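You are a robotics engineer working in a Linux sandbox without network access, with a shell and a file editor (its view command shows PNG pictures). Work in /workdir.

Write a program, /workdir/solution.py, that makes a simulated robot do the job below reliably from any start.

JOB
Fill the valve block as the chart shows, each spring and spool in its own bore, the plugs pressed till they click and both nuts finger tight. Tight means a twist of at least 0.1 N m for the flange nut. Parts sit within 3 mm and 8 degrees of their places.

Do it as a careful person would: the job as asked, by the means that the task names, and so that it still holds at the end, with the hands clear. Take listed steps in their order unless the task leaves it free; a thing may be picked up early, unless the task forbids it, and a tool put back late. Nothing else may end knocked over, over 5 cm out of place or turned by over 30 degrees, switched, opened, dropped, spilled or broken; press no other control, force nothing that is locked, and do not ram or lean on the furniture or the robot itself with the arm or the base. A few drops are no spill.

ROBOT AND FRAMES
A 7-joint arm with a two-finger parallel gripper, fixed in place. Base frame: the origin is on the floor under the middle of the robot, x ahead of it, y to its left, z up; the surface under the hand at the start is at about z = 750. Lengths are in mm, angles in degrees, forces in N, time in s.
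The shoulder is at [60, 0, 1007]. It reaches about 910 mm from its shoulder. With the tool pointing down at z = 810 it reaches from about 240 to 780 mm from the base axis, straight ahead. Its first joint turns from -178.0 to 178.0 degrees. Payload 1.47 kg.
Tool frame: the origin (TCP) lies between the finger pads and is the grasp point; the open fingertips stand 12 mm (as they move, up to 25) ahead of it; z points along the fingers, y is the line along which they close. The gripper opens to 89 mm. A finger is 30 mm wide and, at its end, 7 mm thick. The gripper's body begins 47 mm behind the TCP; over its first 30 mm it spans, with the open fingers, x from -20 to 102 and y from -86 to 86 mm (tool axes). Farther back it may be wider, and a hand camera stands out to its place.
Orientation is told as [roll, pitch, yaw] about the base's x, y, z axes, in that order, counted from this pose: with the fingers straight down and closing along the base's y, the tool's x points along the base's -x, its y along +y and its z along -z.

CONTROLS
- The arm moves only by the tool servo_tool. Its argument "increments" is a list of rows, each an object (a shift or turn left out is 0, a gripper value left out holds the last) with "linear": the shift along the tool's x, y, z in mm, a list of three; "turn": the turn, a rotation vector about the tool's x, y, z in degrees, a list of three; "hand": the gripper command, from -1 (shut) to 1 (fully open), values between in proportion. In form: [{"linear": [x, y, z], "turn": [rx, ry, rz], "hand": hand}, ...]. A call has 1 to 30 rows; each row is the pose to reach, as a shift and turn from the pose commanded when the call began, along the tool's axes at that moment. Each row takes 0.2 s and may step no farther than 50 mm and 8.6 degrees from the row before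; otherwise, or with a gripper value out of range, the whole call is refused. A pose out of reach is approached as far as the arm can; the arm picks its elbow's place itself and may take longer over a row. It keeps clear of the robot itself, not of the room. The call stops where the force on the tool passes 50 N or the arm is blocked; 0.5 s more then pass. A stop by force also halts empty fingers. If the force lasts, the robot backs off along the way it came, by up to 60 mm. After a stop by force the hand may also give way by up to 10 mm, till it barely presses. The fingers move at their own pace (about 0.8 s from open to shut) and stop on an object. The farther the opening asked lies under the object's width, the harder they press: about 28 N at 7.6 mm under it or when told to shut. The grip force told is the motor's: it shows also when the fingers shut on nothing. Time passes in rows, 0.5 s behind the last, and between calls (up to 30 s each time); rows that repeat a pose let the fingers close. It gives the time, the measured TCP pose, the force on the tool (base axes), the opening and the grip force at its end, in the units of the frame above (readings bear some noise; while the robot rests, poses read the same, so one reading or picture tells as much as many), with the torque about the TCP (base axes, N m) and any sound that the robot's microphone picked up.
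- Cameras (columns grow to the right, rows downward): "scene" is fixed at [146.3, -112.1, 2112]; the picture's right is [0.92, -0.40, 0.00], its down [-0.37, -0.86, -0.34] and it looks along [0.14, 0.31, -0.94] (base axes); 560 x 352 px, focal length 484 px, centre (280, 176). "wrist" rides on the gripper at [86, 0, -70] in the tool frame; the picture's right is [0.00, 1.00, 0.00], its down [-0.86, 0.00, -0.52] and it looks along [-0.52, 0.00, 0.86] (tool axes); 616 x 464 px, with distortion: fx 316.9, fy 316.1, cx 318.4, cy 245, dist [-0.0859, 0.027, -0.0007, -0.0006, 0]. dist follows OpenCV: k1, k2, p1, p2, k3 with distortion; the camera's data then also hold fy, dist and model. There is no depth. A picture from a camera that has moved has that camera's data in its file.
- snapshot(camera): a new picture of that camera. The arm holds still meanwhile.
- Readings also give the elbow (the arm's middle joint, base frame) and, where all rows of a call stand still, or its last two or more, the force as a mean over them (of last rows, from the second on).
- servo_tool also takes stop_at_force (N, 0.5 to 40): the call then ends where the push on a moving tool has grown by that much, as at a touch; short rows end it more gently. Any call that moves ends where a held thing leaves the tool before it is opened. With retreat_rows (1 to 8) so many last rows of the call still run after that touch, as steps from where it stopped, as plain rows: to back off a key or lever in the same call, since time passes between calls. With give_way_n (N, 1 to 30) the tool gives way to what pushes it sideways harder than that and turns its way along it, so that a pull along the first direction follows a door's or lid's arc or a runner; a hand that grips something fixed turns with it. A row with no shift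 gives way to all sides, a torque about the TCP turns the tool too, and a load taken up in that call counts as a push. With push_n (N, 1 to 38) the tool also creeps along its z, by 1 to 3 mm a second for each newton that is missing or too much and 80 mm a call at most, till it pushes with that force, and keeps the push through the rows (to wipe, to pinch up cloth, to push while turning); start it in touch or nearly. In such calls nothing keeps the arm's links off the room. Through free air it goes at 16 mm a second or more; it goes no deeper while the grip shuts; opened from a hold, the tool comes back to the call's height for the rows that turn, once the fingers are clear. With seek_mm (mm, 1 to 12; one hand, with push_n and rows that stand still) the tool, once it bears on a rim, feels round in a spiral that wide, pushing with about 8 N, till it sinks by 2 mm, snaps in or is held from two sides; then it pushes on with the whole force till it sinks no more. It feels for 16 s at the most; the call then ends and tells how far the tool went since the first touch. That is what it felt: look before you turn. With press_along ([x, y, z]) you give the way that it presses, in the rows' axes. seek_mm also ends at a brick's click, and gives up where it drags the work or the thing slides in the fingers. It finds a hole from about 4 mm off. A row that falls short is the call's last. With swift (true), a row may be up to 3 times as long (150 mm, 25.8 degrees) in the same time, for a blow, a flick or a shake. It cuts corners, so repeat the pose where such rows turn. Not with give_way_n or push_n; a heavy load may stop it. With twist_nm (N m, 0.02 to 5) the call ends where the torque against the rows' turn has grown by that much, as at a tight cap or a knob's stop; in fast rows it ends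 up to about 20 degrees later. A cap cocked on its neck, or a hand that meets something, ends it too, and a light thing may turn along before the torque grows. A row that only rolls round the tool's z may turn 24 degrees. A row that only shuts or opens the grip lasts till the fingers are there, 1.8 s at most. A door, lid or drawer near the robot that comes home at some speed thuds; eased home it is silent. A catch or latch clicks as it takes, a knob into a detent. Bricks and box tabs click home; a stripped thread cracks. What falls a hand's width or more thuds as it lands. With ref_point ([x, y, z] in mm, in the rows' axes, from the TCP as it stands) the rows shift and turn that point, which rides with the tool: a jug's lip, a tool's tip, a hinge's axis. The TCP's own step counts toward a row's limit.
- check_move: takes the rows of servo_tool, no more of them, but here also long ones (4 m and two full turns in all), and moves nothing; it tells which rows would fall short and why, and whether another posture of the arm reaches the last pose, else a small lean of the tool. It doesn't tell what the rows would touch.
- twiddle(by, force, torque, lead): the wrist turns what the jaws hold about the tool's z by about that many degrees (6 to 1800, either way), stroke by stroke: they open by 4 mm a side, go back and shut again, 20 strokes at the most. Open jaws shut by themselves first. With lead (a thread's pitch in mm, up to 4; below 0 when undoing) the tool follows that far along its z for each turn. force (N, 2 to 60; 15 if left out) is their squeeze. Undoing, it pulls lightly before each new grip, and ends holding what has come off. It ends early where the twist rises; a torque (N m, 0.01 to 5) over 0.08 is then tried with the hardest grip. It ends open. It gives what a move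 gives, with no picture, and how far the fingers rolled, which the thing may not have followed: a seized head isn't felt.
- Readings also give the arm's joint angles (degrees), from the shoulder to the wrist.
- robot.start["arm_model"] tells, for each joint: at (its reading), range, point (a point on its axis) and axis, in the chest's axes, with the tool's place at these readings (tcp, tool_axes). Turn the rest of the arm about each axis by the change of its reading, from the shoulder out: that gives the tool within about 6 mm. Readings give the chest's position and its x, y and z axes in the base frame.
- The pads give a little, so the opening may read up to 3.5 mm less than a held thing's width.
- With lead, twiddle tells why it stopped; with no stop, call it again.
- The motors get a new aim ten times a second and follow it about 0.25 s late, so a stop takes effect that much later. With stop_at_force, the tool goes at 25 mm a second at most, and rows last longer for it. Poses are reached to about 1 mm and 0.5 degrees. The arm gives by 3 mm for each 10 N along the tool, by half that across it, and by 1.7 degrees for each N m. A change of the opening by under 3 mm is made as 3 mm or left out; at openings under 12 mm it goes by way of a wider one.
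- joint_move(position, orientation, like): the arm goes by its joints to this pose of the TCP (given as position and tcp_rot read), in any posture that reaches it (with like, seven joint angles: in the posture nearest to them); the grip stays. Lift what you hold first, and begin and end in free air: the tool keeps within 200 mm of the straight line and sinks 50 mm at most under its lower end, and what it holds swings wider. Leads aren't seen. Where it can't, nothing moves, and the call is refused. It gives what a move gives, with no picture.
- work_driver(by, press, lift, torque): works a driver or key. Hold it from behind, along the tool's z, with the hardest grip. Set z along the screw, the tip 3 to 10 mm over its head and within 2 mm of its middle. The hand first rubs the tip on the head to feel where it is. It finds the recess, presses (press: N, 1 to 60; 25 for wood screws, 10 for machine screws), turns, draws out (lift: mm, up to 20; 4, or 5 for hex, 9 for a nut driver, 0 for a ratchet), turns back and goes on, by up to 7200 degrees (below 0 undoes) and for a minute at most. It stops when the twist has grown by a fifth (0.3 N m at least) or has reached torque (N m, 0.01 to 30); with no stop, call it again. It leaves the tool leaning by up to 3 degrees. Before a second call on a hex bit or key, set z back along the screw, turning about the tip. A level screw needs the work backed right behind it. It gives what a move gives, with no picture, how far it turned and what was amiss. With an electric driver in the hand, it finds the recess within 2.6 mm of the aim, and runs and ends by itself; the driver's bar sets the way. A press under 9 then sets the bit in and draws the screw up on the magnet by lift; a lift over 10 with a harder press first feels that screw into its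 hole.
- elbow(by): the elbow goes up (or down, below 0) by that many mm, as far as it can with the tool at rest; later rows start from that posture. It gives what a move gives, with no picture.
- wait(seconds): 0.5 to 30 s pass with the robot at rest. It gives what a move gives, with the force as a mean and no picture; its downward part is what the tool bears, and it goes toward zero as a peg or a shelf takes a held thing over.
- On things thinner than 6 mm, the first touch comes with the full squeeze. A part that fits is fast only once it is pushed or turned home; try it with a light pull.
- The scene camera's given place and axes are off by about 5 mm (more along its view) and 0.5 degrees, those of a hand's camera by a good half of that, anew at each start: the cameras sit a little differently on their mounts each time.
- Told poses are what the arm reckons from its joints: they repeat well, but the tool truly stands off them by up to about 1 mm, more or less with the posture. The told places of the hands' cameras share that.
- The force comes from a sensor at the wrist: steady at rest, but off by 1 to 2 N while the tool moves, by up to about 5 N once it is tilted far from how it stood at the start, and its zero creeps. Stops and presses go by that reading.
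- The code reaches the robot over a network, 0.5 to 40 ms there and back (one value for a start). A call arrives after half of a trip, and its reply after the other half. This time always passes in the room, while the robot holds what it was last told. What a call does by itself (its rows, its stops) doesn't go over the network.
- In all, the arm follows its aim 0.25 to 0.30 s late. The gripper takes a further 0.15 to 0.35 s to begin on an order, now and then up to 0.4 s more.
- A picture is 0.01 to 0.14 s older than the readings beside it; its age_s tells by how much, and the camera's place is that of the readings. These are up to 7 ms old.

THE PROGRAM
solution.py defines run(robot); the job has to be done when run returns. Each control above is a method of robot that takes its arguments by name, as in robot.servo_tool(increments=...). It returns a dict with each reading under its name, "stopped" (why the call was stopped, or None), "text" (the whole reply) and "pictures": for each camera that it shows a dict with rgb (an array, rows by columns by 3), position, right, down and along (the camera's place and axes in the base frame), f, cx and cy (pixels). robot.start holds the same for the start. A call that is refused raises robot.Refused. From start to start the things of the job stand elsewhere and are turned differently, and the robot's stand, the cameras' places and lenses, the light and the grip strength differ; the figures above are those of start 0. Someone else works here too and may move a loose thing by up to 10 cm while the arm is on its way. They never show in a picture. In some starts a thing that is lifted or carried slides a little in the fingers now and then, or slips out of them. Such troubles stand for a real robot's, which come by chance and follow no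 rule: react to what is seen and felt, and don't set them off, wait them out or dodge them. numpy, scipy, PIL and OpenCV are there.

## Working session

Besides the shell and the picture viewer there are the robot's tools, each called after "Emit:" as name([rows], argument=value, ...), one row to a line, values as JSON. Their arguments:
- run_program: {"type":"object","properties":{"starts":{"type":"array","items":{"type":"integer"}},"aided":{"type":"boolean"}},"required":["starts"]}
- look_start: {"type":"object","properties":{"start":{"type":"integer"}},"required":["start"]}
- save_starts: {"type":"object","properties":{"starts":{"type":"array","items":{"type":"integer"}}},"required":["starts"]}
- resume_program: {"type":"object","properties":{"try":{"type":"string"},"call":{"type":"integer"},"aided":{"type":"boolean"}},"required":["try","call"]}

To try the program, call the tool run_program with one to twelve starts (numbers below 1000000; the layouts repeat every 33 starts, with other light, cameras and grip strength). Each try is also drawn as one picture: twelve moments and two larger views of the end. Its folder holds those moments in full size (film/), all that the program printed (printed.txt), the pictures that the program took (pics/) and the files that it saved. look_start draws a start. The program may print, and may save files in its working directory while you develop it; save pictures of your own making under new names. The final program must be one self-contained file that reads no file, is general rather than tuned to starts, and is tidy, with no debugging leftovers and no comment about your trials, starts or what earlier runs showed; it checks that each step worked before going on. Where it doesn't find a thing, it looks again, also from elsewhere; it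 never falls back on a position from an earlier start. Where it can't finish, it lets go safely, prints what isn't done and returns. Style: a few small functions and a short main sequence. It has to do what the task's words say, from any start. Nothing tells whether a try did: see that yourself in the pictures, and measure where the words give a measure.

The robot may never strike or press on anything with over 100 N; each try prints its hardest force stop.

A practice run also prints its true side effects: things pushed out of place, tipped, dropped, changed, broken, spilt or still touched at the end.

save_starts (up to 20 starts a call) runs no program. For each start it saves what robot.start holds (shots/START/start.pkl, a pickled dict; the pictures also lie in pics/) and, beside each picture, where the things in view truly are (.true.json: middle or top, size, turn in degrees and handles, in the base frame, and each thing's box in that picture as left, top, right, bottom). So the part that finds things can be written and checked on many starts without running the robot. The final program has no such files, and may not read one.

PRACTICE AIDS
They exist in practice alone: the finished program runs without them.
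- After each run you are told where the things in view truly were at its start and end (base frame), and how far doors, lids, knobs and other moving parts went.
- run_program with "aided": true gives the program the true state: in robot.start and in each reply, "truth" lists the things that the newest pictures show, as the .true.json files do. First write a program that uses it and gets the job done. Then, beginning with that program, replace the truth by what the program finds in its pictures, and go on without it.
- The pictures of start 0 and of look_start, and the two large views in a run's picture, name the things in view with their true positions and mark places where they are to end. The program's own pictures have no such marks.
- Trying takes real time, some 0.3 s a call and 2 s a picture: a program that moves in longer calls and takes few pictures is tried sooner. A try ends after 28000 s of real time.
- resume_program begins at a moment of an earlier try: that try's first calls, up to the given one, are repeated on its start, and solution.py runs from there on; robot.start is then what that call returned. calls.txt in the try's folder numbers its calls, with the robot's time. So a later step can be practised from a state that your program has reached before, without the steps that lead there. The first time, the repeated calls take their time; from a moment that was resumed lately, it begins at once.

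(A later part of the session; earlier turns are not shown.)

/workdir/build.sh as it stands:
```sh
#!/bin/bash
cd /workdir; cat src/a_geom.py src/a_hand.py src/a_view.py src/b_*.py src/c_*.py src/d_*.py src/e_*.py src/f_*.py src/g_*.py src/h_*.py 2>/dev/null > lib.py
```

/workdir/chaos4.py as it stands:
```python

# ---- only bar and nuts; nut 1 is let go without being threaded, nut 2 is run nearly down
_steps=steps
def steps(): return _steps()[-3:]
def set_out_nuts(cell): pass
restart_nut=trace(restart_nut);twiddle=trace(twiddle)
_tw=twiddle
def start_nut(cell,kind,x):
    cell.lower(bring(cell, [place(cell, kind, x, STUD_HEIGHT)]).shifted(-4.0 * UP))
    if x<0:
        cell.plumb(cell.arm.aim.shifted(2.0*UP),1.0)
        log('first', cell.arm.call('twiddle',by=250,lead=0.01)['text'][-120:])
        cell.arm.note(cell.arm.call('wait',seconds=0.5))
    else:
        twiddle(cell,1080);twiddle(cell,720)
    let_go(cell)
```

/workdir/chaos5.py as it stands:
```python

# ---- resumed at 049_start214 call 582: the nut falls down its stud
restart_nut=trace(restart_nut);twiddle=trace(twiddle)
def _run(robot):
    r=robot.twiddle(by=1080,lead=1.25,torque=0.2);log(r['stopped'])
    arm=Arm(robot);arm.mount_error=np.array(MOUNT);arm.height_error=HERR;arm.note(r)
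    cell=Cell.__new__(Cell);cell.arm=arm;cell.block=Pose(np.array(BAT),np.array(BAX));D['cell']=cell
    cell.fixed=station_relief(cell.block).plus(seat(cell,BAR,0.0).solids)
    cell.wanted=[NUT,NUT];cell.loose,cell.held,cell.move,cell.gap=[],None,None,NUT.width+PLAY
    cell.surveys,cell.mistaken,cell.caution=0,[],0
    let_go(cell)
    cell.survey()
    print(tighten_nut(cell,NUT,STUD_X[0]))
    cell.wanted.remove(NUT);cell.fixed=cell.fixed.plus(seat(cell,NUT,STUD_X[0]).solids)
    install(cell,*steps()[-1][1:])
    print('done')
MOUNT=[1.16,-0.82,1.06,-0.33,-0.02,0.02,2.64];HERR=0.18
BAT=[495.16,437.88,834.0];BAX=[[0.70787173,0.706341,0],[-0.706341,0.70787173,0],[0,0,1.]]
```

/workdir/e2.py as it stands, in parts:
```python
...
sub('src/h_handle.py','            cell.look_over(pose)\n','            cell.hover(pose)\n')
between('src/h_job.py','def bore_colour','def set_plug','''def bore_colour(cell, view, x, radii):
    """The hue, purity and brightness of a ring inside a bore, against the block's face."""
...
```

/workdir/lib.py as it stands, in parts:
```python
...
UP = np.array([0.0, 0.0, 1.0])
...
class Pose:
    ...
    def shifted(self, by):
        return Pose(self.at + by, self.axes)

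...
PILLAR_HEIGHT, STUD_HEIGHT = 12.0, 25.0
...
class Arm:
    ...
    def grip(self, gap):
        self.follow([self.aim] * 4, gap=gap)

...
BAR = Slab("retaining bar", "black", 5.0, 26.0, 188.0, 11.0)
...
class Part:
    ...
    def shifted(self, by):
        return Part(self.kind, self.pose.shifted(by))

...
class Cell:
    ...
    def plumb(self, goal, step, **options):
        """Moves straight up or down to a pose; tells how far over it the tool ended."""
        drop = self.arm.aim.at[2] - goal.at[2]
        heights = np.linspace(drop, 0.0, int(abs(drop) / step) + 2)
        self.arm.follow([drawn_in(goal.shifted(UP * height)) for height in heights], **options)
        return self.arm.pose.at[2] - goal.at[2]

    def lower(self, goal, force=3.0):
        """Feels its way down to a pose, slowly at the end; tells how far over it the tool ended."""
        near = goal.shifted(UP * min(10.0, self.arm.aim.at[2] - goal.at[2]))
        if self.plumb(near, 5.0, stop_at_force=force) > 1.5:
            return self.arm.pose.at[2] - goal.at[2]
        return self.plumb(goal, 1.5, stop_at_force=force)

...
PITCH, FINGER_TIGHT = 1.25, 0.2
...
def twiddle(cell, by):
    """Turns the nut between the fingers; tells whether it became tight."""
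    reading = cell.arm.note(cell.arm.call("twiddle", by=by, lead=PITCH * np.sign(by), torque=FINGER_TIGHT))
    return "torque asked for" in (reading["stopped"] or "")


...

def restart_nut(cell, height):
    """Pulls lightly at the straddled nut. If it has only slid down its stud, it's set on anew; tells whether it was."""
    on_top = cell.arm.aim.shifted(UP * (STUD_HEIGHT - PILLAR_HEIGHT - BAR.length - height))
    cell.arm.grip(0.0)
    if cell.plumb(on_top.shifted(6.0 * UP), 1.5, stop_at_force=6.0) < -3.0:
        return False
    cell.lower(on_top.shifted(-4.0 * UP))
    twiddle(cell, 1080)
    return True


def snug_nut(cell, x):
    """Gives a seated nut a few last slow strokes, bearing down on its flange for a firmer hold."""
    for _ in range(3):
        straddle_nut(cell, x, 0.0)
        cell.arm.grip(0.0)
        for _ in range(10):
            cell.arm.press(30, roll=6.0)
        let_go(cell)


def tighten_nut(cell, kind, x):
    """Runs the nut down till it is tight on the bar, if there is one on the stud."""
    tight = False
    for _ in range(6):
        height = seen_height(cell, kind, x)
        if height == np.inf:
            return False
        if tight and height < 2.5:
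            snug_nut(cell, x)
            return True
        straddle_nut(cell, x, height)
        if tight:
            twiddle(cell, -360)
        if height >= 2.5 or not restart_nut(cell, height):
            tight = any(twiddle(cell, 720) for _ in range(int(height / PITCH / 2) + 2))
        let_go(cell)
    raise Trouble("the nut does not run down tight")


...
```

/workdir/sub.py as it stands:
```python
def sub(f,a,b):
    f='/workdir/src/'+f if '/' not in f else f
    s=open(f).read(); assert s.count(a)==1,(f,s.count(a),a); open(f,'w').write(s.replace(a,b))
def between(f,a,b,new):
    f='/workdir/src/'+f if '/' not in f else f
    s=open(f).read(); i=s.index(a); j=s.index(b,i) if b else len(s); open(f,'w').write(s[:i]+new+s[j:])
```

```bash
cd /workdir; python - <<'E'
from sub import *
f='src/h_job.py'
between(f,'def restart_nut','def snug_nut','''def catch_thread(cell, height):
    """Pulls lightly at a nut that may only have slid down its stud, till the thread holds it or it's back on top."""
    on_top = cell.arm.aim.shifted(UP * (STUD_HEIGHT - PILLAR_HEIGHT - BAR.length - height))
    cell.arm.grip(0.0)
    if cell.plumb(on_top.shifted(6.0 * UP), 1.5, stop_at_force=6.0) > -3.0:
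        cell.lower(on_top.shifted(-4.0 * UP))


''')
sub(f,'''        if height >= 2.5 or not restart_nut(cell, height):
            tight = any(twiddle(cell, 720) for _ in range(int(height / PITCH / 2) + 2))
''','''        elif height < 2.5:
            catch_thread(cell, height)
        tight = any(twiddle(cell, 720) for _ in range(int(height / PITCH / 2) + 2))
''')
E
sed -i 's/restart_nut/catch_thread/g' chaos5.py chaos4.py; ./mk.sh chaos5.py; diff final_v5.py lib.py
```

```text
1467c1467
<     return purity > LEAST_PURITY[kind.colour] and abs(wrap(hue - HUES[kind.colour][0])) < 40.0
---
>     return purity > LEAST_PURITY[kind.colour] and abs(wrap(hue - HUES[kind.colour][0])) < 60.0
1535a1536,1543
> def catch_thread(cell, height):
>     """Pulls lightly at a nut that may only have slid down its stud, till the thread holds it or it's back on top."""
>     on_top = cell.arm.aim.shifted(UP * (STUD_HEIGHT - PILLAR_HEIGHT - BAR.length - height))
>     cell.arm.grip(0.0)
>     if cell.plumb(on_top.shifted(6.0 * UP), 1.5, stop_at_force=6.0) > -3.0:
>         cell.lower(on_top.shifted(-4.0 * UP))
> 
> 
1549c1557
<     for _ in range(4):
---
>     for _ in range(6):
1559,1561c1567,1569
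<         for _ in range(int(height / PITCH / 2) + 2):
<             if tight := twiddle(cell, 720):
<                 break
---
>         elif height < 2.5:
>             catch_thread(cell, height)
>         tight = any(twiddle(cell, 720) for _ in range(int(height / PITCH / 2) + 2))
```

Emit:
resume_program(try="049_start214", call=582, aided=true)

```text
start 214: the program ran to its end; ended at 2058 s after 483 calls; force stops 0; side effects: none; picture: runs/055_start214/film.png
truly, at the start (base frame, mm): purple spring middle [322.0, 626.0, 761.0], turned -47.0 degrees; gold spool middle [192.0, 461.0, 771.0], turned 162.0 degrees; blue spring middle [426.0, 398.0, 763.0], turned -176.0 degrees; silver spool middle [394.0, 546.0, 759.0], turned -133.0 degrees; red spool middle [457.0, 558.0, 772.0], turned 5.0 degrees; green spring middle [371.0, 258.0, 762.0], turned -56.0 degrees; black spool middle [545.0, 488.0, 770.0], turned 137.0 degrees; retaining bar middle [601.0, 226.0, 764.0], turned -45.0 degrees; bore plug middle [304.0, 377.0, 760.0], turned 19.0 degrees; bore plug middle [719.0, 245.0, 760.0], turned 3.0 degrees; bore plug middle [664.0, 396.0, 760.0], turned -28.0 degrees; bore plug middle [402.0, 327.0, 760.0], turned 7.0 degrees; flange nut middle [581.0, 318.0, 755.0], turned -120.0 degrees; flange nut middle [350.0, 305.0, 755.0], turned 128.0 degrees; pinion pin middle [717.0, 18.0, 772.0], turned -45.0 degrees
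truly, at the end (base frame, mm): retaining bar middle [496.0, 438.0, 849.0], turned 135.0 degrees; bore plug middle [482.0, 451.0, 836.0], turned 62.0 degrees; flange nut middle [438.0, 495.0, 857.0], turned 133.0 degrees; flange nut middle [552.0, 382.0, 857.0], turned -12.0 degrees; valve chart middle [639.0, 607.0, 908.0], turned -46.0 degrees; pinion pin middle [717.0, 18.0, 772.0], turned -45.0 degrees; planet pinion middle [866.0, 124.0, 760.0], turned -24.0 degrees; planet pinion middle [806.0, 64.0, 760.0], turned -38.0 degrees
truly, parts that move: blue mailer right inner wall turns from 90 (shut) to 0 (open) degrees: 0 at the start, 0 to 0 on the way, 0 at the end; blue mailer right wall top turns from 90 (shut) to 0 (open) degrees: 0 at the start, 0 to 0 on the way, 0 at the end; blue mailer right back ear turns from 90 (shut) to 0 (open) degrees: 0 at the start, 0 to 0 on the way, 0 at the end; blue mailer right outer wall turns from 90 (shut) to 0 (open) degrees: -0 at the start, -0 to -0 on the way, -0 at the end; blue mailer right lid wing turns from 90 (shut) to 0 (open) degrees: 0 at the start, 0 to 0 on the way, 0 at the end; blue mailer right front ear turns from 90 (shut) to 0 (open) degrees: -0 at the start, -0 to -0 on the way, -0 at the end; blue mailer front wall turns from 90 (shut) to 0 (open) degrees: 0 at the start, 0 to 0 on the way, 0 at the end
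True
Mishap: the flange nut slipped out of the fingers.
done
```

```bash
cd /workdir && grep -E "twiddle \{|seen_height|in block|catch_thread|tighten_nut|stop_at_force': 6" runs/055_start214/log.txt | cut -c1-250
```

```text
. twiddle {'by': 1080, 'lead': 1.25, 'torque': 0.2} [438.7 491.6 890.2] [0.1, -0.2, 0.2] [0.01, 0.02, -0.04] gap 0.0 the grip shut on nothing {'fingers rolled': 170.0, 'strokes': 2} 
  in block: [('flange nu', [-80.8, 0.1], 851.0, 0)]
 seen_height -> 0.70
 catch_thread( 0.70) call 51 t1055
  . servo_tool {'stop_at_force': 6.0} [-80.1   0.3  49.1] [0.0, -0.2, 0.4] [0.0, -0.02, -0.03] gap 14.5 stopped in row 4: the force on the tool changed by as much as was asked; the commanded pose now lies on the ro  
  . twiddle {'by': 720, 'lead': np.float64(1.25), 'torque': 0.2} [-80.5   0.1  46.3] [0.0, -0.1, 0.2] [-0.01, 0.01, -0.04] gap 22.4  {'fingers rolled': 720.0, 'strokes': 6} 
  . twiddle {'by': 720, 'lead': np.float64(1.25), 'torque': 0.2} [-80.6   0.4  43.8] [-0.2, -0.2, 0.4] [0.01, -0.03, -0.05] gap 21.1 the twist at the wrist rose to the torque asked for {'fingers rolled': 700.0, 'strokes': 7} 
  in block: [('flange nu', [-80.8, 0.1], 851.0, 0)]
 seen_height -> 0.60
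tighten_nut -> True
  in block: []
 seen_height -> inf
tighten_nut -> False
  . twiddle {'by': 1080, 'lead': np.float64(1.25), 'torque': 0.2} [79.6  0.  48.3] [0.2, -0.3, -0.2] [0.03, 0.01, -0.07] gap 21.1  {'fingers rolled': 1080.0, 'strokes': 7} 
  in block: [('flange nu', [79.7, 0.6], 855.0, 0)]
 seen_height -> 4.00
  . twiddle {'by': 720, 'lead': np.float64(1.25), 'torque': 0.2} [79.6 -0.3 46.9] [0.1, -0.1, -0.2] [-0.01, -0.01, -0.07] gap 21.1  {'fingers rolled': 720.0, 'strokes': 5} 
  . twiddle {'by': 720, 'lead': np.float64(1.25), 'torque': 0.2} [79.3  0.  46.1] [0.3, -0.7, 0.0] [0.08, 0.02, -0.07] gap 21.1 the twist at the wrist rose to the torque asked for {'fingers rolled': 376.0, 'strokes': 5} 
  in block: [('flange nu', [79.7, 0.6], 851.0, 0)]
 seen_height -> 0.30
tighten_nut -> True
```

```bash
cd /workdir && ./build.sh && cp lib.py solution.py && cp lib.py final_v6.py && python -m pyflakes solution.py; md5sum solution.py
```

```text
4fea7f667655ddd0ca3af4f75b0d8de3  solution.py
python3.13: No module named pyflakes
```

Emit:
run_program(starts=[35,223,224,225,226,227,228,229,230,231,232,233])

```text
start 35: the program ran to its end; ended at 813 s after 368 calls; force stops 0; side effects: none; picture: runs/056_start35/film.png
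truly, at the start (base frame, mm): purple spring middle [487.0, 14.0, 761.0], turned 51.0 degrees; gold spool middle [652.0, 102.0, 771.0], turned 60.0 degrees; blue spring middle [391.0, 38.0, 763.0], turned 90.0 degrees; silver spool middle [685.0, -8.0, 769.0], turned 132.0 degrees; yellow spring middle [608.0, -145.0, 766.0], turned -61.0 degrees; green spring middle [700.0, 256.0, 762.0], turned -147.0 degrees; black spool middle [405.0, -116.0, 770.0], turned 4.0 degrees; retaining bar middle [535.0, -265.0, 764.0], turned -90.0 degrees; bore plug middle [453.0, -383.0, 760.0], turned -29.0 degrees; bore plug middle [599.0, -299.0, 760.0], turned -29.0 degrees; bore plug middle [546.0, -34.0, 760.0], turned -55.0 degrees; bore plug middle [467.0, -325.0, 760.0], turned -45.0 degrees; flange nut middle [456.0, -45.0, 755.0], turned 71.0 degrees; flange nut middle [740.0, -251.0, 755.0], turned 129.0 degrees; pinion pin middle [470.0, -494.0, 772.0], turned -90.0 degrees
truly, at the end (base frame, mm): purple spring middle [610.0, 15.0, 775.0], turned 171.0 degrees; gold spool middle [730.0, 136.0, 757.0], turned -152.0 degrees; blue spring middle [391.0, 38.0, 763.0], turned 90.0 degrees; silver spool middle [685.0, -8.0, 769.0], turned 132.0 degrees; red spool middle [639.0, 31.0, 778.0], turned 82.0 degrees; green spring middle [700.0, 256.0, 762.0], turned -147.0 degrees; black spool middle [405.0, -116.0, 770.0], turned 4.0 degrees; retaining bar middle [535.0, -265.0, 764.0], turned -90.0 degrees; bore plug middle [453.0, -383.0, 760.0], turned -29.0 degrees; bore plug middle [599.0, -299.0, 760.0], turned -29.0 degrees; bore plug middle [546.0, -34.0, 760.0], turned -55.0 degrees; bore plug middle [467.0, -325.0, 760.0], turned -45.0 degrees; flange nut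 middle [456.0, -45.0, 755.0], turned 71.0 degrees; flange nut middle [740.0, -251.0, 755.0], turned 129.0 degrees; valve chart middle [847.0, 49.0, 908.0], turned -85.0 degrees
truly, parts that move: blue mailer right inner wall turns from 90 (shut) to 0 (open) degrees: 0 at the start, 0 to 0 on the way, 0 at the end; blue mailer right wall top turns from 90 (shut) to 0 (open) degrees: 0 at the start, 0 to 0 on the way, 0 at the end
Mishap: the gold spool slipped out of the fingers.
Mishap: there is no way to take hold of the gold spool.
Mishap: there is no way to take hold of the gold spool.
Mishap: there is no way to take hold of the gold spool.
Mishap: there is no way to take hold of the gold spool.
Mishap: there is no way to take hold of the gold spool.
Mishap: there is no way to take hold of the gold spool.
Mishap: there is no way to take hold of the gold spool.
Mishap: there is no way to take hold of the gold spool.
Stopped: the gold spool could not be fitted. Not done: gold spool in bore 1, blue spring in bore 2, silver spool in bore 2, yellow spring in bore 3, red spool in bore 3, green spring in bore 4, black spool in bore 4, plug in bore 1, plug in bore 2, plug in bore 3, plug in bore 4, bar on the studs, nut 1, nut 2.

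start 223: the program ran to its end; ended at 1686 s after 801 calls; force stops 0; side effects: none; picture: runs/056_start223/film.png
truly, at the start (base frame, mm): purple spring middle [250.0, 442.0, 757.0], turned -14.0 degrees; gold spool middle [371.0, 430.0, 771.0], turned -72.0 degrees; blue spring middle [378.0, 232.0, 763.0], turned 96.0 degrees; silver spool middle [380.0, 498.0, 769.0], turned 16.0 degrees; red spool middle [265.0, 290.0, 772.0], turned 64.0 degrees; green spring middle [227.0, 349.0, 762.0], turned -98.0 degrees; black spool middle [305.0, 569.0, 770.0], turned -65.0 degrees; retaining bar middle [672.0, 85.0, 764.0], turned -45.0 degrees; bore plug middle [469.0, 283.0, 760.0], turned -28.0 degrees; bore plug middle [699.0, 188.0, 760.0], turned 32.0 degrees; bore plug middle [661.0, 295.0, 760.0], turned -94.0 degrees; bore plug middle [537.0, 143.0, 760.0], turned 26.0 degrees; flange nut middle [423.0, 156.0, 755.0], turned -70.0 degrees; flange nut middle [561.0, 45.0, 755.0], turned -135.0 degrees; seal kit middle [191.0, 559.0, 759.0], turned 41.0 degrees; blue mailer right front ear middle [0.0, 615.0, 751.0], turned to -0.0 degrees (shut 90.0, open 0.0)
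truly, at the end (base frame, mm): retaining bar middle [566.0, 297.0, 849.0], turned -45.0 degrees; flange nut middle [509.0, 354.0, 857.0], turned -71.0 degrees; flange nut middle [622.0, 240.0, 857.0], turned -133.0 degrees; valve chart middle [782.0, 434.0, 908.0], turned -58.0 degrees
truly, parts that move: blue mailer right front ear turns from 90 (shut) to 0 (open) degrees: -0 at the start, -0 to -0 on the way, -0 at the end; blue mailer right inner wall turns from 90 (shut) to 0 (open) degrees: 0 at the start, 0 to 0 on the way, 0 at the end
Mishap: the fingers missed the yellow spring.
The valve block is filled, its plugs have clicked and both nuts are tight.

start 224: the program ran to its end; ended at 1626 s after 750 calls; force stops 0; side effects: none; picture: runs/056_start224/film.png
truly, at the start (base frame, mm): purple spring middle [139.0, 567.0, 761.0], turned -161.0 degrees; gold spool middle [172.0, 404.0, 771.0], turned 175.0 degrees; blue spring middle [179.0, 599.0, 763.0], turned -106.0 degrees; silver spool middle [402.0, 304.0, 769.0], turned 136.0 degrees; yellow spring middle [508.0, 62.0, 760.0], turned 4.0 degrees; red spool middle [416.0, 511.0, 772.0], turned -4.0 degrees; green spring middle [381.0, 474.0, 762.0], turned 15.0 degrees; black spool middle [208.0, 382.0, 770.0], turned 151.0 degrees; retaining bar middle [601.0, 156.0, 764.0], turned -45.0 degrees; bore plug middle [635.0, 223.0, 760.0], turned -139.0 degrees; bore plug middle [584.0, 44.0, 760.0], turned -28.0 degrees; bore plug middle [750.0, 336.0, 760.0], turned 83.0 degrees; bore plug middle [617.0, 10.0, 760.0], turned -26.0 degrees; flange nut middle [716.0, 68.0, 755.0], turned -101.0 degrees
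truly, at the end (base frame, mm): retaining bar middle [495.0, 368.0, 849.0], turned -45.0 degrees; flange nut middle [552.0, 311.0, 857.0], turned -148.0 degrees; flange nut middle [438.0, 424.0, 857.0], turned -72.0 degrees; valve chart middle [590.0, 591.0, 908.0], turned -55.0 degrees
truly, parts that move: blue mailer right inner wall turns from 90 (shut) to 0 (open) degrees: 0 at the start, 0 to 0 on the way, 0 at the end; blue mailer right wall top turns from 90 (shut) to 0 (open) degrees: 0 at the start, 0 to 0 on the way, 0 at the end; blue mailer right front ear turns from 90 (shut) to 0 (open) degrees: -0 at the start, -0 to -0 on the way, -0 at the end; blue mailer right outer wall turns from 90 (shut) to 0 (open) degrees: -0 at the start, -0 to -0 on the way, -0 at the end
The valve block is filled, its plugs have clicked and both nuts are tight.

start 225: the program ran to its end; ended at 1702 s after 786 calls; force stops 0; side effects: none; picture: runs/056_start225/film.png
truly, at the start (base frame, mm): purple spring middle [466.0, 32.0, 761.0], turned -52.0 degrees; blue spring middle [456.0, 126.0, 763.0], turned -103.0 degrees; silver spool middle [394.0, 42.0, 769.0], turned 53.0 degrees; yellow spring middle [580.0, 370.0, 760.0], turned -24.0 degrees; red spool middle [403.0, 234.0, 772.0], turned -70.0 degrees; green spring middle [676.0, 311.0, 762.0], turned 31.0 degrees; black spool middle [433.0, 297.0, 770.0], turned 80.0 degrees; retaining bar middle [535.0, -165.0, 764.0], turned -90.0 degrees; bore plug middle [654.0, -306.0, 760.0], turned 30.0 degrees; bore plug middle [692.0, -72.0, 760.0], turned 107.0 degrees; bore plug middle [522.0, -298.0, 760.0], turned -41.0 degrees; bore plug middle [474.0, 74.0, 760.0], turned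 157.0 degrees; flange nut middle [646.0, 262.0, 755.0], turned 13.0 degrees; flange nut middle [621.0, -188.0, 755.0], turned 36.0 degrees; valve chart middle [843.0, 71.0, 908.0], turned -96.0 degrees
truly, at the end (base frame, mm): retaining bar middle [610.0, 59.0, 849.0], turned 90.0 degrees; flange nut middle [610.0, -20.0, 857.0], turned -59.0 degrees; flange nut middle [610.0, 140.0, 857.0], turned -122.0 degrees; valve chart middle [843.0, 71.0, 908.0], turned -96.0 degrees
truly, parts that move: blue mailer right inner wall turns from 90 (shut) to 0 (open) degrees: 0 at the start, 0 to 0 on the way, 0 at the end
The valve block is filled, its plugs have clicked and both nuts are tight.

start 226: the program ran to its end; ended at 1869 s after 891 calls; force stops 0; side effects: none; picture: runs/056_start226/film.png
truly, at the start (base frame, mm): purple spring middle [405.0, 445.0, 761.0], turned 63.0 degrees; gold spool middle [450.0, 221.0, 771.0], turned -72.0 degrees; blue spring middle [495.0, 521.0, 763.0], turned 86.0 degrees; silver spool middle [460.0, 59.0, 769.0], turned -157.0 degrees; yellow spring middle [705.0, 476.0, 760.0], turned -118.0 degrees; red spool middle [612.0, 318.0, 772.0], turned 96.0 degrees; green spring middle [528.0, 246.0, 762.0], turned 176.0 degrees; black spool middle [415.0, 364.0, 770.0], turned -69.0 degrees; retaining bar middle [535.0, -65.0, 764.0], turned -90.0 degrees; bore plug middle [671.0, 156.0, 760.0], turned 26.0 degrees; bore plug middle [804.0, -121.0, 760.0], turned 55.0 degrees; bore plug middle [409.0, -138.0, 760.0], turned -104.0 degrees; bore plug middle [632.0, 2.0, 760.0], turned -12.0 degrees; flange nut middle [442.0, -82.0, 755.0], turned -80.0 degrees; flange nut middle [682.0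, 79.0, 755.0], turned 111.0 degrees
truly, at the end (base frame, mm): retaining bar middle [610.0, 159.0, 849.0], turned 90.0 degrees; flange nut middle [610.0, 80.0, 857.0], turned -78.0 degrees; flange nut middle [610.0, 240.0, 857.0], turned 101.0 degrees; valve chart middle [823.0, 161.0, 908.0], turned -94.0 degrees
truly, parts that move: blue mailer right inner wall turns from 90 (shut) to 0 (open) degrees: 0 at the start, 0 to 0 on the way, 0 at the end
Mishap: the bore plug slipped out of the fingers.
The valve block is filled, its plugs have clicked and both nuts are tight.

start 227: the program ran to its end; ended at 1611 s after 741 calls; force stops 0; side effects: none; picture: runs/056_start227/film.png
truly, at the start (base frame, mm): purple spring middle [471.0, 285.0, 761.0], turned 100.0 degrees; gold spool middle [429.0, 573.0, 771.0], turned 107.0 degrees; blue spring middle [361.0, 228.0, 763.0], turned -52.0 degrees; silver spool middle [431.0, 539.0, 769.0], turned -77.0 degrees; yellow spring middle [352.0, 329.0, 760.0], turned 130.0 degrees; red spool middle [437.0, 265.0, 772.0], turned 117.0 degrees; green spring middle [507.0, 227.0, 762.0], turned 73.0 degrees; black spool middle [353.0, 423.0, 770.0], turned 112.0 degrees; retaining bar middle [485.0, -15.0, 764.0], turned -90.0 degrees; bore plug middle [428.0, 44.0, 760.0], turned -88.0 degrees; bore plug middle [459.0, 160.0, 760.0], turned -174.0 degrees; bore plug middle [388.0, 153.0, 760.0], turned -97.0 degrees; bore plug middle [575.0, -46.0, 760.0], turned 47.0 degrees; flange nut middle [563.0, 55.0, 755.0], turned 0.0 degrees; flange nut middle [372.0, 99.0, 755.0], turned 9.0 degrees
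truly, at the end (base frame, mm): retaining bar middle [559.0, 210.0, 849.0], turned 90.0 degrees; flange nut middle [560.0, 290.0, 857.0], turned 29.0 degrees; flange nut middle [560.0, 130.0, 857.0], turned -19.0 degrees; valve chart middle [777.0, 94.0, 908.0], turned -78.0 degrees
truly, parts that move: blue mailer right inner wall turns from 90 (shut) to 0 (open) degrees: 0 at the start, 0 to 0 on the way, 0 at the end; blue mailer right front ear turns from 90 (shut) to 0 (open) degrees: -0 at the start, -0 to -0 on the way, -0 at the end
The valve block is filled, its plugs have clicked and both nuts are tight.

start 228: the program ran to its end; ended at 1626 s after 738 calls; force stops 0; side effects: none; picture: runs/056_start228/film.png
truly, at the start (base frame, mm): purple spring middle [481.0, 281.0, 761.0], turned 67.0 degrees; gold spool middle [576.0, -36.0, 771.0], turned -111.0 degrees; blue spring middle [436.0, 69.0, 763.0], turned 98.0 degrees; silver spool middle [729.0, -158.0, 769.0], turned 31.0 degrees; red spool middle [644.0, 26.0, 778.0], turned -100.0 degrees; green spring middle [421.0, 183.0, 762.0], turned 84.0 degrees; black spool middle [455.0, -95.0, 770.0], turned -82.0 degrees; retaining bar middle [585.0, -315.0, 764.0], turned -90.0 degrees; bore plug middle [480.0, -21.0, 760.0], turned 147.0 degrees; bore plug middle [483.0, -471.0, 760.0], turned -165.0 degrees; bore plug middle [585.0, -89.0, 760.0], turned 11.0 degrees; bore plug middle [503.0, -175.0, 760.0], turned 140.0 degrees; flange nut middle [451.0, -292.0, 755.0], turned 75.0 degrees; flange nut middle [546.0, -472.0, 755.0], turned 38.0 degrees; pinion pin middle [520.0, -544.0, 772.0], turned -90.0 degrees
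truly, at the end (base frame, mm): retaining bar middle [660.0, -90.0, 849.0], turned -90.0 degrees; flange nut middle [660.0, -170.0, 857.0], turned 63.0 degrees; flange nut middle [660.0, -10.0, 857.0], turned 66.0 degrees; valve chart middle [894.0, -49.0, 908.0], turned -102.0 degrees
truly, parts that move: blue mailer right inner wall turns from 90 (shut) to 0 (open) degrees: 0 at the start, 0 to 0 on the way, 0 at the end; blue mailer right wall top turns from 90 (shut) to 0 (open) degrees: 0 at the start, 0 to 0 on the way, 0 at the end; blue mailer right back ear turns from 90 (shut) to 0 (open) degrees: 0 at the start, 0 to 0 on the way, 0 at the end; blue mailer right outer wall turns from 90 (shut) to 0 (open) degrees: -0 at the start, -0 to -0 on the way, -0 at the end; blue mailer right front ear turns from 90 (shut) to 0 (open) degrees: -0 at the start, -0 to -0 on the way, -0 at the end
The valve block is filled, its plugs have clicked and both nuts are tight.

start 229: the program ran to its end; ended at 1636 s after 740 calls; force stops 0; side effects: none; picture: runs/056_start229/film.png
truly, at the start (base frame, mm): purple spring middle [205.0, 503.0, 761.0], turned -74.0 degrees; gold spool middle [422.0, 300.0, 771.0], turned -36.0 degrees; blue spring middle [270.0, 432.0, 763.0], turned 59.0 degrees; silver spool middle [505.0, 223.0, 769.0], turned -97.0 degrees; yellow spring middle [646.0, 236.0, 760.0], turned 150.0 degrees; red spool middle [356.0, 325.0, 772.0], turned -24.0 degrees; green spring middle [512.0, 385.0, 758.0], turned 52.0 degrees; black spool middle [597.0, 277.0, 770.0], turned 9.0 degrees; retaining bar middle [742.0, 156.0, 764.0], turned -45.0 degrees; bore plug middle [807.0, 192.0, 760.0], turned 103.0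 degrees; bore plug middle [491.0, 319.0, 760.0], turned -66.0 degrees; bore plug middle [535.0, 265.0, 760.0], turned -53.0 degrees; bore plug middle [799.0, 22.0, 760.0], turned -42.0 degrees; flange nut middle [647.0, 154.0, 755.0], turned -59.0 degrees; flange nut middle [526.0, 184.0, 755.0], turned -19.0 degrees
truly, at the end (base frame, mm): retaining bar middle [637.0, 368.0, 849.0], turned -45.0 degrees; flange nut middle [580.0, 424.0, 857.0], turned -74.0 degrees; flange nut middle [693.0, 311.0, 857.0], turned -29.0 degrees; valve chart middle [854.0, 447.0, 908.0], turned -64.0 degrees
truly, parts that move: blue mailer right inner wall turns from 90 (shut) to 0 (open) degrees: 0 at the start, 0 to 0 on the way, 0 at the end
The valve block is filled, its plugs have clicked and both nuts are tight.

start 230: the program ran to its end; ended at 1559 s after 722 calls; force stops 0; side effects: none; picture: runs/056_start230/film.png
truly, at the start (base frame, mm): purple spring middle [421.0, 519.0, 761.0], turned -154.0 degrees; gold spool middle [579.0, 269.0, 771.0], turned 96.0 degrees; blue spring middle [507.0, 322.0, 763.0], turned 21.0 degrees; silver spool middle [229.0, 442.0, 769.0], turned 15.0 degrees; yellow spring middle [428.0, 328.0, 760.0], turned 151.0 degrees; red spool middle [277.0, 490.0, 772.0], turned 85.0 degrees; green spring middle [513.0, 275.0, 762.0], turned -62.0 degrees; black spool middle [484.0, 225.0, 770.0], turned 172.0 degrees; retaining bar middle [707.0, 120.0, 764.0], turned -45.0 degrees; bore plug middle [527.0, 113.0, 760.0], turned -159.0 degrees; bore plug middle [519.0, 179.0, 760.0], turned -68.0 degrees; bore plug middle [653.0, -16.0, 760.0], turned -4.0 degrees; bore plug middle [625.0, 240.0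, 760.0], turned 106.0 degrees; flange nut middle [460.0, 465.0, 755.0], turned 171.0 degrees; flange nut middle [584.0, 174.0, 755.0], turned 71.0 degrees; seal kit middle [226.0, 594.0, 759.0], turned 41.0 degrees
truly, at the end (base frame, mm): retaining bar middle [601.0, 333.0, 849.0], turned -45.0 degrees; flange nut middle [544.0, 389.0, 857.0], turned 149.0 degrees; flange nut middle [658.0, 276.0, 857.0], turned 59.0 degrees; valve chart middle [777.0, 442.0, 908.0], turned -38.0 degrees
truly, parts that move: blue mailer right inner wall turns from 90 (shut) to 0 (open) degrees: 0 at the start, 0 to 0 on the way, 0 at the end; blue mailer right wall top turns from 90 (shut) to 0 (open) degrees: 0 at the start, 0 to 0 on the way, 0 at the end; blue mailer right back ear turns from 90 (shut) to 0 (open) degrees: 0 at the start, 0 to 0 on the way, 0 at the end; blue mailer right lid wing turns from 90 (shut) to 0 (open) degrees: 0 at the start, 0 to 0 on the way, 0 at the end; blue mailer front wall turns from 90 (shut) to 0 (open) degrees: 0 at the start, 0 to 0 on the way, 0 at the end; blue mailer right outer wall turns from 90 (shut) to 0 (open) degrees: -0 at the start, -0 to -0 on the way, -0 at the end; blue mailer right front ear turns from 90 (shut) to 0 (open) degrees: -0 at the start, -0 to -0 on the way, -0 at the end
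The valve block is filled, its plugs have clicked and both nuts are tight.

start 231: the program ran to its end; ended at 1825 s after 909 calls; force stops 0; side effects: none; picture: runs/056_start231/film.png
truly, at the start (base frame, mm): purple spring middle [476.0, 225.0, 761.0], turned -93.0 degrees; gold spool middle [366.0, 174.0, 771.0], turned 30.0 degrees; blue spring middle [224.0, 239.0, 763.0], turned -150.0 degrees; silver spool middle [520.0, 359.0, 769.0], turned -3.0 degrees; yellow spring middle [302.0, 179.0, 760.0], turned -73.0 degrees; red spool middle [105.0, 511.0, 772.0], turned -154.0 degrees; green spring middle [213.0, 585.0, 762.0], turned 117.0 degrees; black spool middle [235.0, 622.0, 770.0], turned -132.0 degrees; retaining bar middle [566.0, 120.0, 764.0], turned -45.0 degrees; bore plug middle [418.0, 145.0, 760.0], turned 114.0 degrees; bore plug middle [372.0, 261.0, 760.0], turned -113.0 degrees; bore plug middle [545.0, 222.0, 760.0], turned 75.0 degrees; bore plug middle [308.0, 273.0, 760.0], turned -157.0 degrees; flange nut middle [481.0, 103.0, 755.0], turned 161.0 degrees; flange nut middle [552.0, -56.0, 755.0], turned -79.0 degrees; valve chart middle [575.0, 515.0, 908.0], turned -51.0 degrees
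truly, at the end (base frame, mm): retaining bar middle [460.0, 332.0, 849.0], turned -45.0 degrees; flange nut middle [403.0, 389.0, 857.0], turned 168.0 degrees; flange nut middle [516.0, 276.0, 857.0], turned -87.0 degrees; valve chart middle [575.0, 515.0, 908.0], turned -51.0 degrees
truly, parts that move: blue mailer right inner wall turns from 90 (shut) to 0 (open) degrees: 0 at the start, 0 to 0 on the way, 0 at the end; blue mailer right wall top turns from 90 (shut) to 0 (open) degrees: 0 at the start, 0 to 0 on the way, 0 at the end
Mishap: the yellow spring slipped out of the fingers.
Mishap: the retaining bar slipped out of the fingers.
Mishap: the fingers missed the retaining bar.
The valve block is filled, its plugs have clicked and both nuts are tight.

start 232: the program ran to its end; ended at 1537 s after 726 calls; force stops 0; side effects: none; picture: runs/056_start232/film.png
truly, at the start (base frame, mm): purple spring middle [203.0, 497.0, 761.0], turned 48.0 degrees; gold spool middle [502.0, 255.0, 771.0], turned 66.0 degrees; blue spring middle [344.0, 550.0, 763.0], turned -128.0 degrees; silver spool middle [418.0, 543.0, 769.0], turned 11.0 degrees; yellow spring middle [548.0, 199.0, 760.0], turned 76.0 degrees; red spool middle [391.0, 221.0, 772.0], turned 137.0 degrees; green spring middle [571.0, 53.0, 762.0], turned -47.0 degrees; black spool middle [511.0, 175.0, 770.0], turned 118.0 degrees; retaining bar middle [672.0, 85.0, 764.0], turned -45.0 degrees; bore plug middle [533.0, 92.0, 760.0], turned -54.0 degrees; bore plug middle [438.0, 212.0, 760.0], turned -172.0 degrees; bore plug middle [660.0, 301.0, 760.0], turned 50.0 degrees; bore plug middle [416.0, 128.0, 760.0], turned 146.0 degrees; flange nut middle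 [712.0, 200.0, 755.0], turned -169.0 degrees; flange nut middle [714.0, 127.0, 755.0], turned -136.0 degrees
truly, at the end (base frame, mm): retaining bar middle [566.0, 296.0, 849.0], turned -45.0 degrees; flange nut middle [509.0, 354.0, 857.0], turned -164.0 degrees; flange nut middle [622.0, 240.0, 857.0], turned -148.0 degrees; valve chart middle [633.0, 537.0, 908.0], turned -42.0 degrees
truly, parts that move: blue mailer right inner wall turns from 90 (shut) to 0 (open) degrees: 0 at the start, 0 to 0 on the way, 0 at the end
The valve block is filled, its plugs have clicked and both nuts are tight.

start 233: the program ran to its end; ended at 1799 s after 868 calls; force stops 0; side effects: none; picture: runs/056_start233/film.png
truly, at the start (base frame, mm): purple spring middle [487.0, 14.0, 761.0], turned 51.0 degrees; gold spool middle [652.0, 102.0, 771.0], turned 60.0 degrees; blue spring middle [391.0, 38.0, 763.0], turned 90.0 degrees; silver spool middle [685.0, -8.0, 769.0], turned 132.0 degrees; yellow spring middle [608.0, -145.0, 766.0], turned -61.0 degrees; green spring middle [700.0, 256.0, 762.0], turned -147.0 degrees; black spool middle [405.0, -116.0, 770.0], turned 4.0 degrees; retaining bar middle [535.0, -265.0, 764.0], turned -90.0 degrees; bore plug middle [453.0, -383.0, 760.0], turned -29.0 degrees; bore plug middle [599.0, -299.0, 760.0], turned -29.0 degrees; bore plug middle [546.0, -34.0, 760.0], turned -55.0 degrees; bore plug middle [467.0, -325.0, 760.0], turned -45.0 degrees; flange nut middle [456.0, -45.0, 755.0], turned 71.0 degrees
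truly, at the end (base frame, mm): retaining bar middle [610.0, -40.0, 849.0], turned -90.0 degrees; flange nut middle [610.0, 40.0, 857.0], turned 47.0 degrees; flange nut middle [610.0, -120.0, 857.0], turned 107.0 degrees; valve chart middle [847.0, 49.0, 908.0], turned -85.0 degrees
truly, parts that move: blue mailer right inner wall turns from 90 (shut) to 0 (open) degrees: 0 at the start, 0 to 0 on the way, 0 at the end; blue mailer right wall top turns from 90 (shut) to 0 (open) degrees: 0 at the start, 0 to 0 on the way, 0 at the end; blue mailer right front ear turns from 90 (shut) to 0 (open) degrees: -0 at the start, -0 to -0 on the way, -0 at the end
Mishap: the purple spring slipped out of the fingers.
Mishap: the flange nut slipped out of the fingers.
The valve block is filled, its plugs have clicked and both nuts are tight.
```

```bash
cd /workdir
E="{223:((509,354),(622,240)),224:((438,424),(552,311)),225:((610,140),(610,-20)),226:((610,240),(610,80)),227:((560,290),(560,130)),228:((660,-10),(660,-170)),229:((580,424),(693,311)),230:((544,389),(658,276)),231:((403,389),(516,276)),232:((509,354),(622,240)),233:((610,40),(610,-120))}"; python bores.py 056 "$E" | tr '\n' ' '; cat plugs.py ends.py
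```

```text
223 9 224 8 225 8 226 9 227 8 228 8 229 8 230 9 231 10 232 9 233 9 import sys,glob,json,numpy as np,cv2
from PIL import Image
import lib
ends=eval(sys.argv[2]);tiles=[]
for s,(a,b) in ends.items():
    a,b=np.array(a,float),np.array(b,float);m=(a+b)/2;u=(b-a)/np.linalg.norm(b-a)
    blk=lib.Pose(np.r_[m,834.],lib.turn(lib.UP*lib.bearing(u)))
    best=None
    for f in sorted(glob.glob(f'runs/{sys.argv[1]}_start{s}/pics/*_wrist.json'),key=lambda f:int(f.split('/')[-1].split('_')[0]))[-16:]:
        j=json.load(open(f));j['rgb']=np.array(Image.open(f[:-4]+'png').convert('RGB'));v=lib.View(j)
        e=blk.into(v.camera.at);px=v.pixels(blk.out([[-70,0,6],[70,0,6]]))
        if (px>5).all() and (px<[610,400]).all():
            sc=abs(e[1])/np.linalg.norm(e)
            if best is None or sc>=best[0]-0.02: best=(sc,v,np.sign(e[1]))
    _,v,sg=best
    x,z=np.meshgrid(np.arange(-100,100,.4),np.arange(40,-20,-.4))
    t=v.sample(v.rgb,blk.out(np.stack([x,0*x+sg*10,z],-1)))
    t=np.ascontiguousarray(t);cv2.putText(t,str(s),(2,14),0,0.5,(255,0,0),1);tiles.append(t)
Image.fromarray(np.vstack([np.hstack(tiles[i:i+3]) for i in range(0,len(tiles),3)])).save('plugs.png')
import sys,glob,numpy as np
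from PIL import Image,ImageDraw
fs=sorted(glob.glob(f'runs/{sys.argv[1]}_start*/film.png'))
W,H=400,300
M=Image.new('RGB',(W*4,H*((len(fs)+3)//4)))
for i,f in enumerate(fs):
    im=Image.open(f).convert('RGB').crop((694,600,1226,1000)).resize((W,H))
    ImageDraw.Draw(im).text((4,H-14),f.split('/')[1],fill=(255,0,0))
    M.paste(im,(W*(i%4),H*(i//4)))
M.save('ends.png')
```

View /workdir/bores.png

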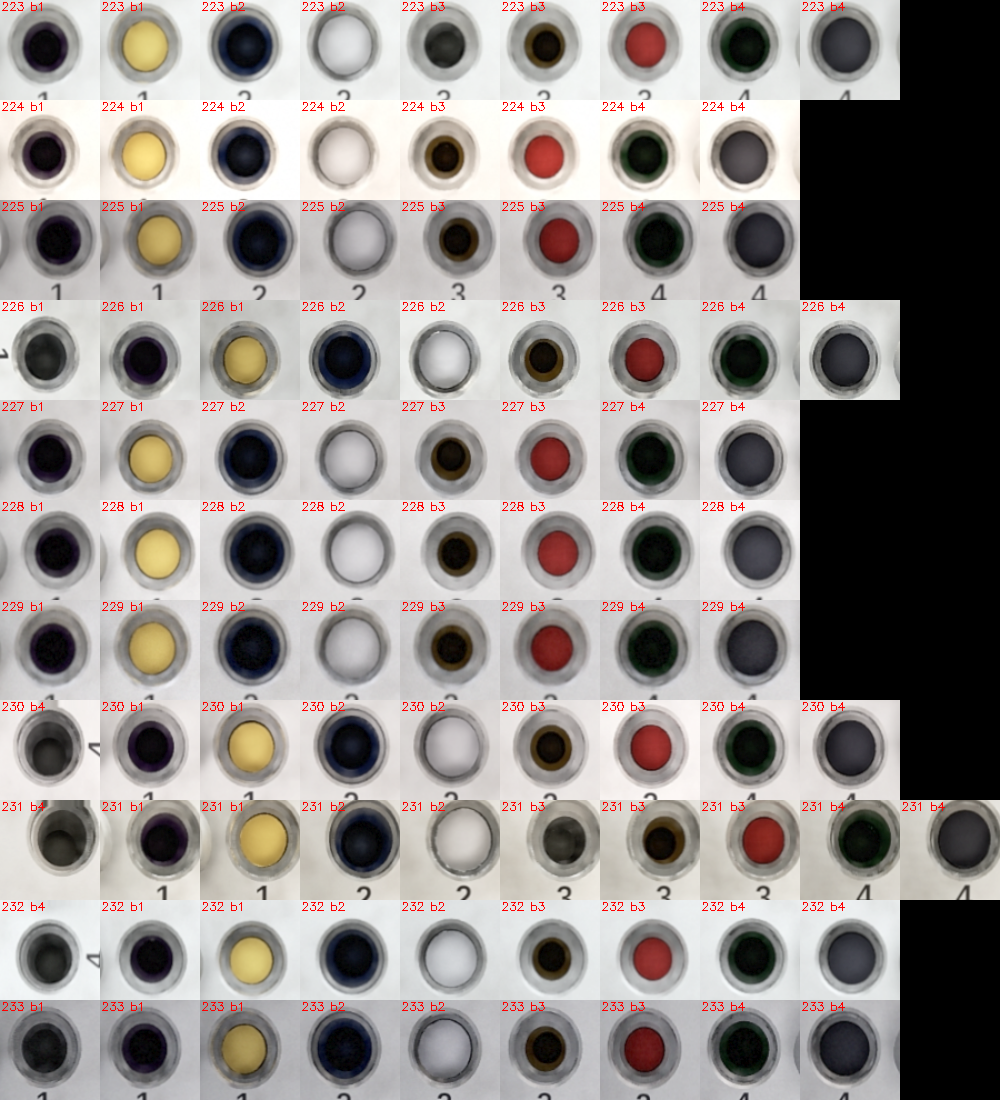

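View /workdir/runs/056_start35/film.png

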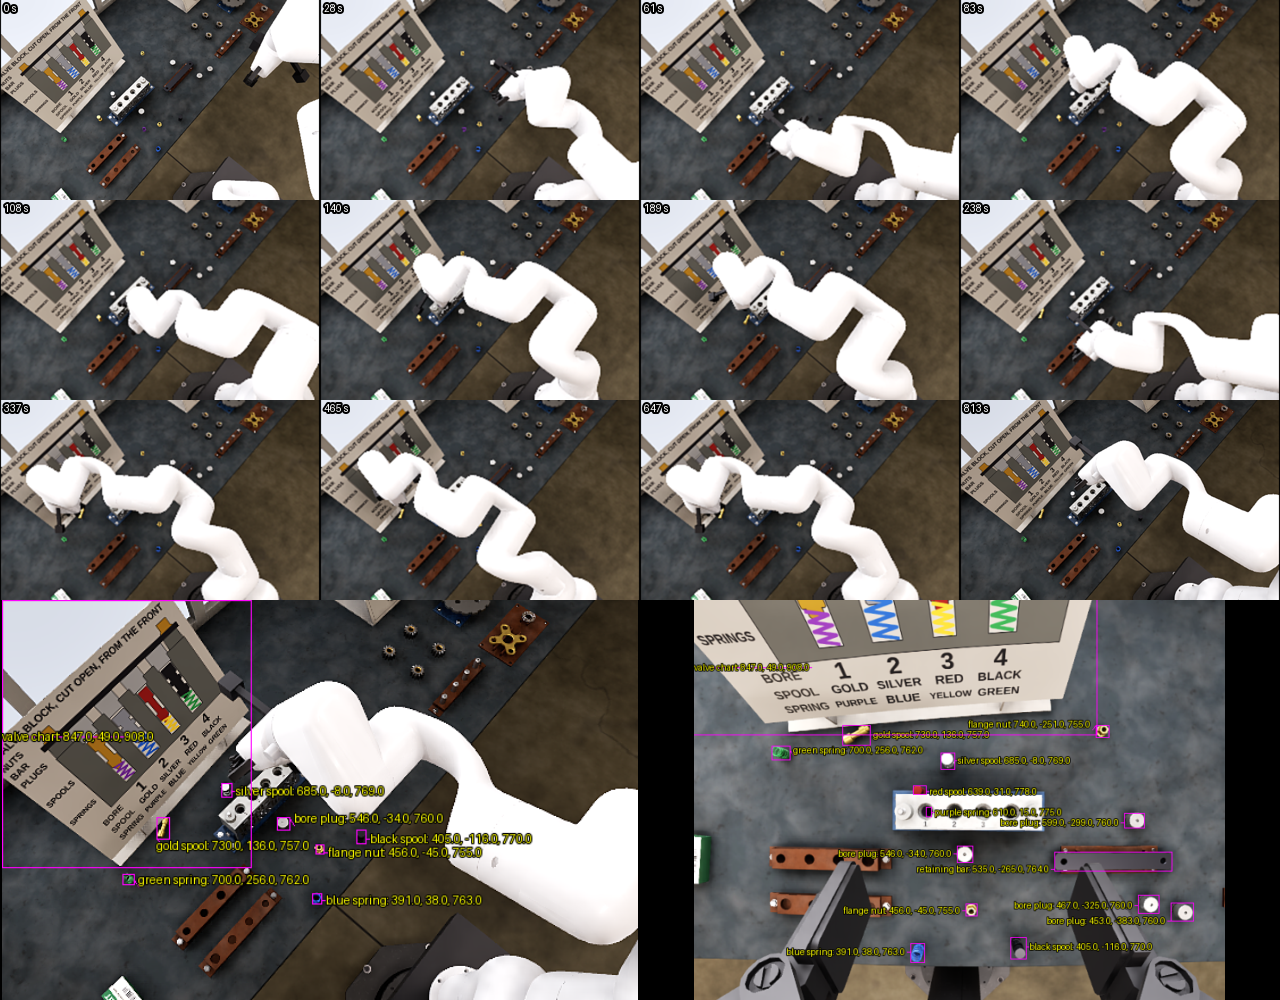

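```bash
cd /workdir && E="{223:((509,354),(622,240)),224:((438,424),(552,311)),225:((610,140),(610,-20)),226:((610,240),(610,80)),227:((560,290),(560,130)),228:((660,-10),(660,-170)),229:((580,424),(693,311)),230:((544,389),(658,276)),231:((403,389),(516,276)),232:((509,354),(622,240)),233:((610,40),(610,-120))}"; sed -i 's/^Image.fromarray(np.vstack(\[np.hstack(tiles/tiles+=[0*tiles[0]]*(-len(tiles)%3)\n&/' plugs.py; python plugs.py 056 "$E"; python ends.py 056; cat src/a_hand.py; cat mc3.py
```

```text
# ---------------------------------------------------------------- the hand's shape

OPEN, EMPTY, SHUT = 88.8, 4.0, 0.5
PLAY = 9.0
PAD_HALF = 15.0
# A finger's stretches, counted back from its tip: from, to, thickness and half width.
FINGER_STEPS = ((0, 8, 7, PAD_HALF), (8, 16, 10, PAD_HALF), (16, 30, 13, PAD_HALF), (30, 46, 19, PAD_HALF),
                (46, 54, 26, PAD_HALF), (54, 62, 38, PAD_HALF), (62, 105, 52, 9.0))
# The gripper's body, the box on its back, the camera and its strut, as ranges along the tool's axes.
HAND_BOXES = (((-25, 30), (-51, 51), (-77, -46)), ((-31, 34), (-52, 52), (-110, -77)), ((-39, 39), (-54, 54), (-205, -110)),
              ((-59, -30), (-21, 21), (-125, -85)), ((75, 112), (-14, 14), (-103, -66)), ((30, 90), (-7, 7), (-128, -92)))
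WRIST_RING = np.vstack([118.0 * heading(np.arange(0.0, 360.0, 10.0)) + UP * z for z in (-205, -250, -290)])


def tip_ahead(gap):
    """How far the fingertips stand ahead of the TCP at this opening."""
    return np.interp(gap, [0, 14, 22, 31, 44, 67, 89], [24.3, 24.8, 24.7, 24.4, 23.2, 19.3, 11.9])


def finger_boxes(gap, closing=0.0):
    """The room of the fingers, while they close by so much, as ranges along the tool's axes."""
    tip, inner = tip_ahead(gap), (gap - closing) / 2
    return [((-half, half), (side * inner, side * (gap / 2 + thick)), (tip - far, tip - near))
            for near, far, thick, half in FINGER_STEPS for side in (-1, 1)]


@lru_cache
def hand_points(gap):
    """Points on the skin of the fingers, the hand and the wrist, in the tool frame."""
    points = [WRIST_RING]
    for box in finger_boxes(gap, PLAY) + list(HAND_BOXES):
        spacing = 4.0 if box[2][1] > -20 else 8.0
        solid = grid(*[np.linspace(a, b, int(abs(b - a) / spacing) + 2) for a, b in box])
        points.append(solid[np.any((solid == solid.min(0)) | (solid == solid.max(0)), 1)])
    return np.vstack(points)
import sys,time,pickle
from dev import *
rng=np.random.default_rng(int(sys.argv[1]))
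out=[];t0=time.time()
def rest(at,yaw,R):
    best=None
    for pitch in np.arange(-10,10.1,1):
        p=Part(BAR,Pose(at,turn(UP*yaw)@turn([0,pitch,0])))
        pts=p.pose.out(grid(np.arange(-94,95,2.),(-13,-6,0,6,13),[-2.5]))
        p=p.shifted(-UP*R.headroom(pts))
        if best is None or p.pose.at[2]<best[0].pose.at[2]-1e-6: best=(p,pitch)
    return best
while time.time()-t0<420:
    L=int(rng.integers(33));b,F,H=found(L);R=Relief(b,H.astype(np.float32))
    while True:
        xy=np.array([rng.uniform(0,260),rng.uniform(-125,60),-84]);at=b.out(xy);yaw=rng.normal(0,15)
        p,pitch=rest(at,bearing(b.axes[:,0])+yaw,R)
        if p.pose.at[2]<TABLE_Z+15.1: break
    lev=Part(BAR,Pose(p.pose.at,turn(UP*(bearing(b.axes[:,0])+yaw))))
    lev=lev.shifted(-UP*np.clip(R.headroom(lev.points),-1,1))
    goal=[Part(BAR,Pose(b.out([0,0,STUD_HEIGHT-4+2.5]),b.axes))]
    t=time.time();res=[]
    for q in (lev,p) if pitch else (lev,):
        m=first_move(q,goal,R,square=True)
        res.append('direct' if m else 'aside' if plan_aside(q,R) else 'NONE')
    print(L,xy[:2].round(),round(yaw),pitch,round(p.pose.at[2]-TABLE_Z,1),res,round(time.time()-t),flush=True)
```

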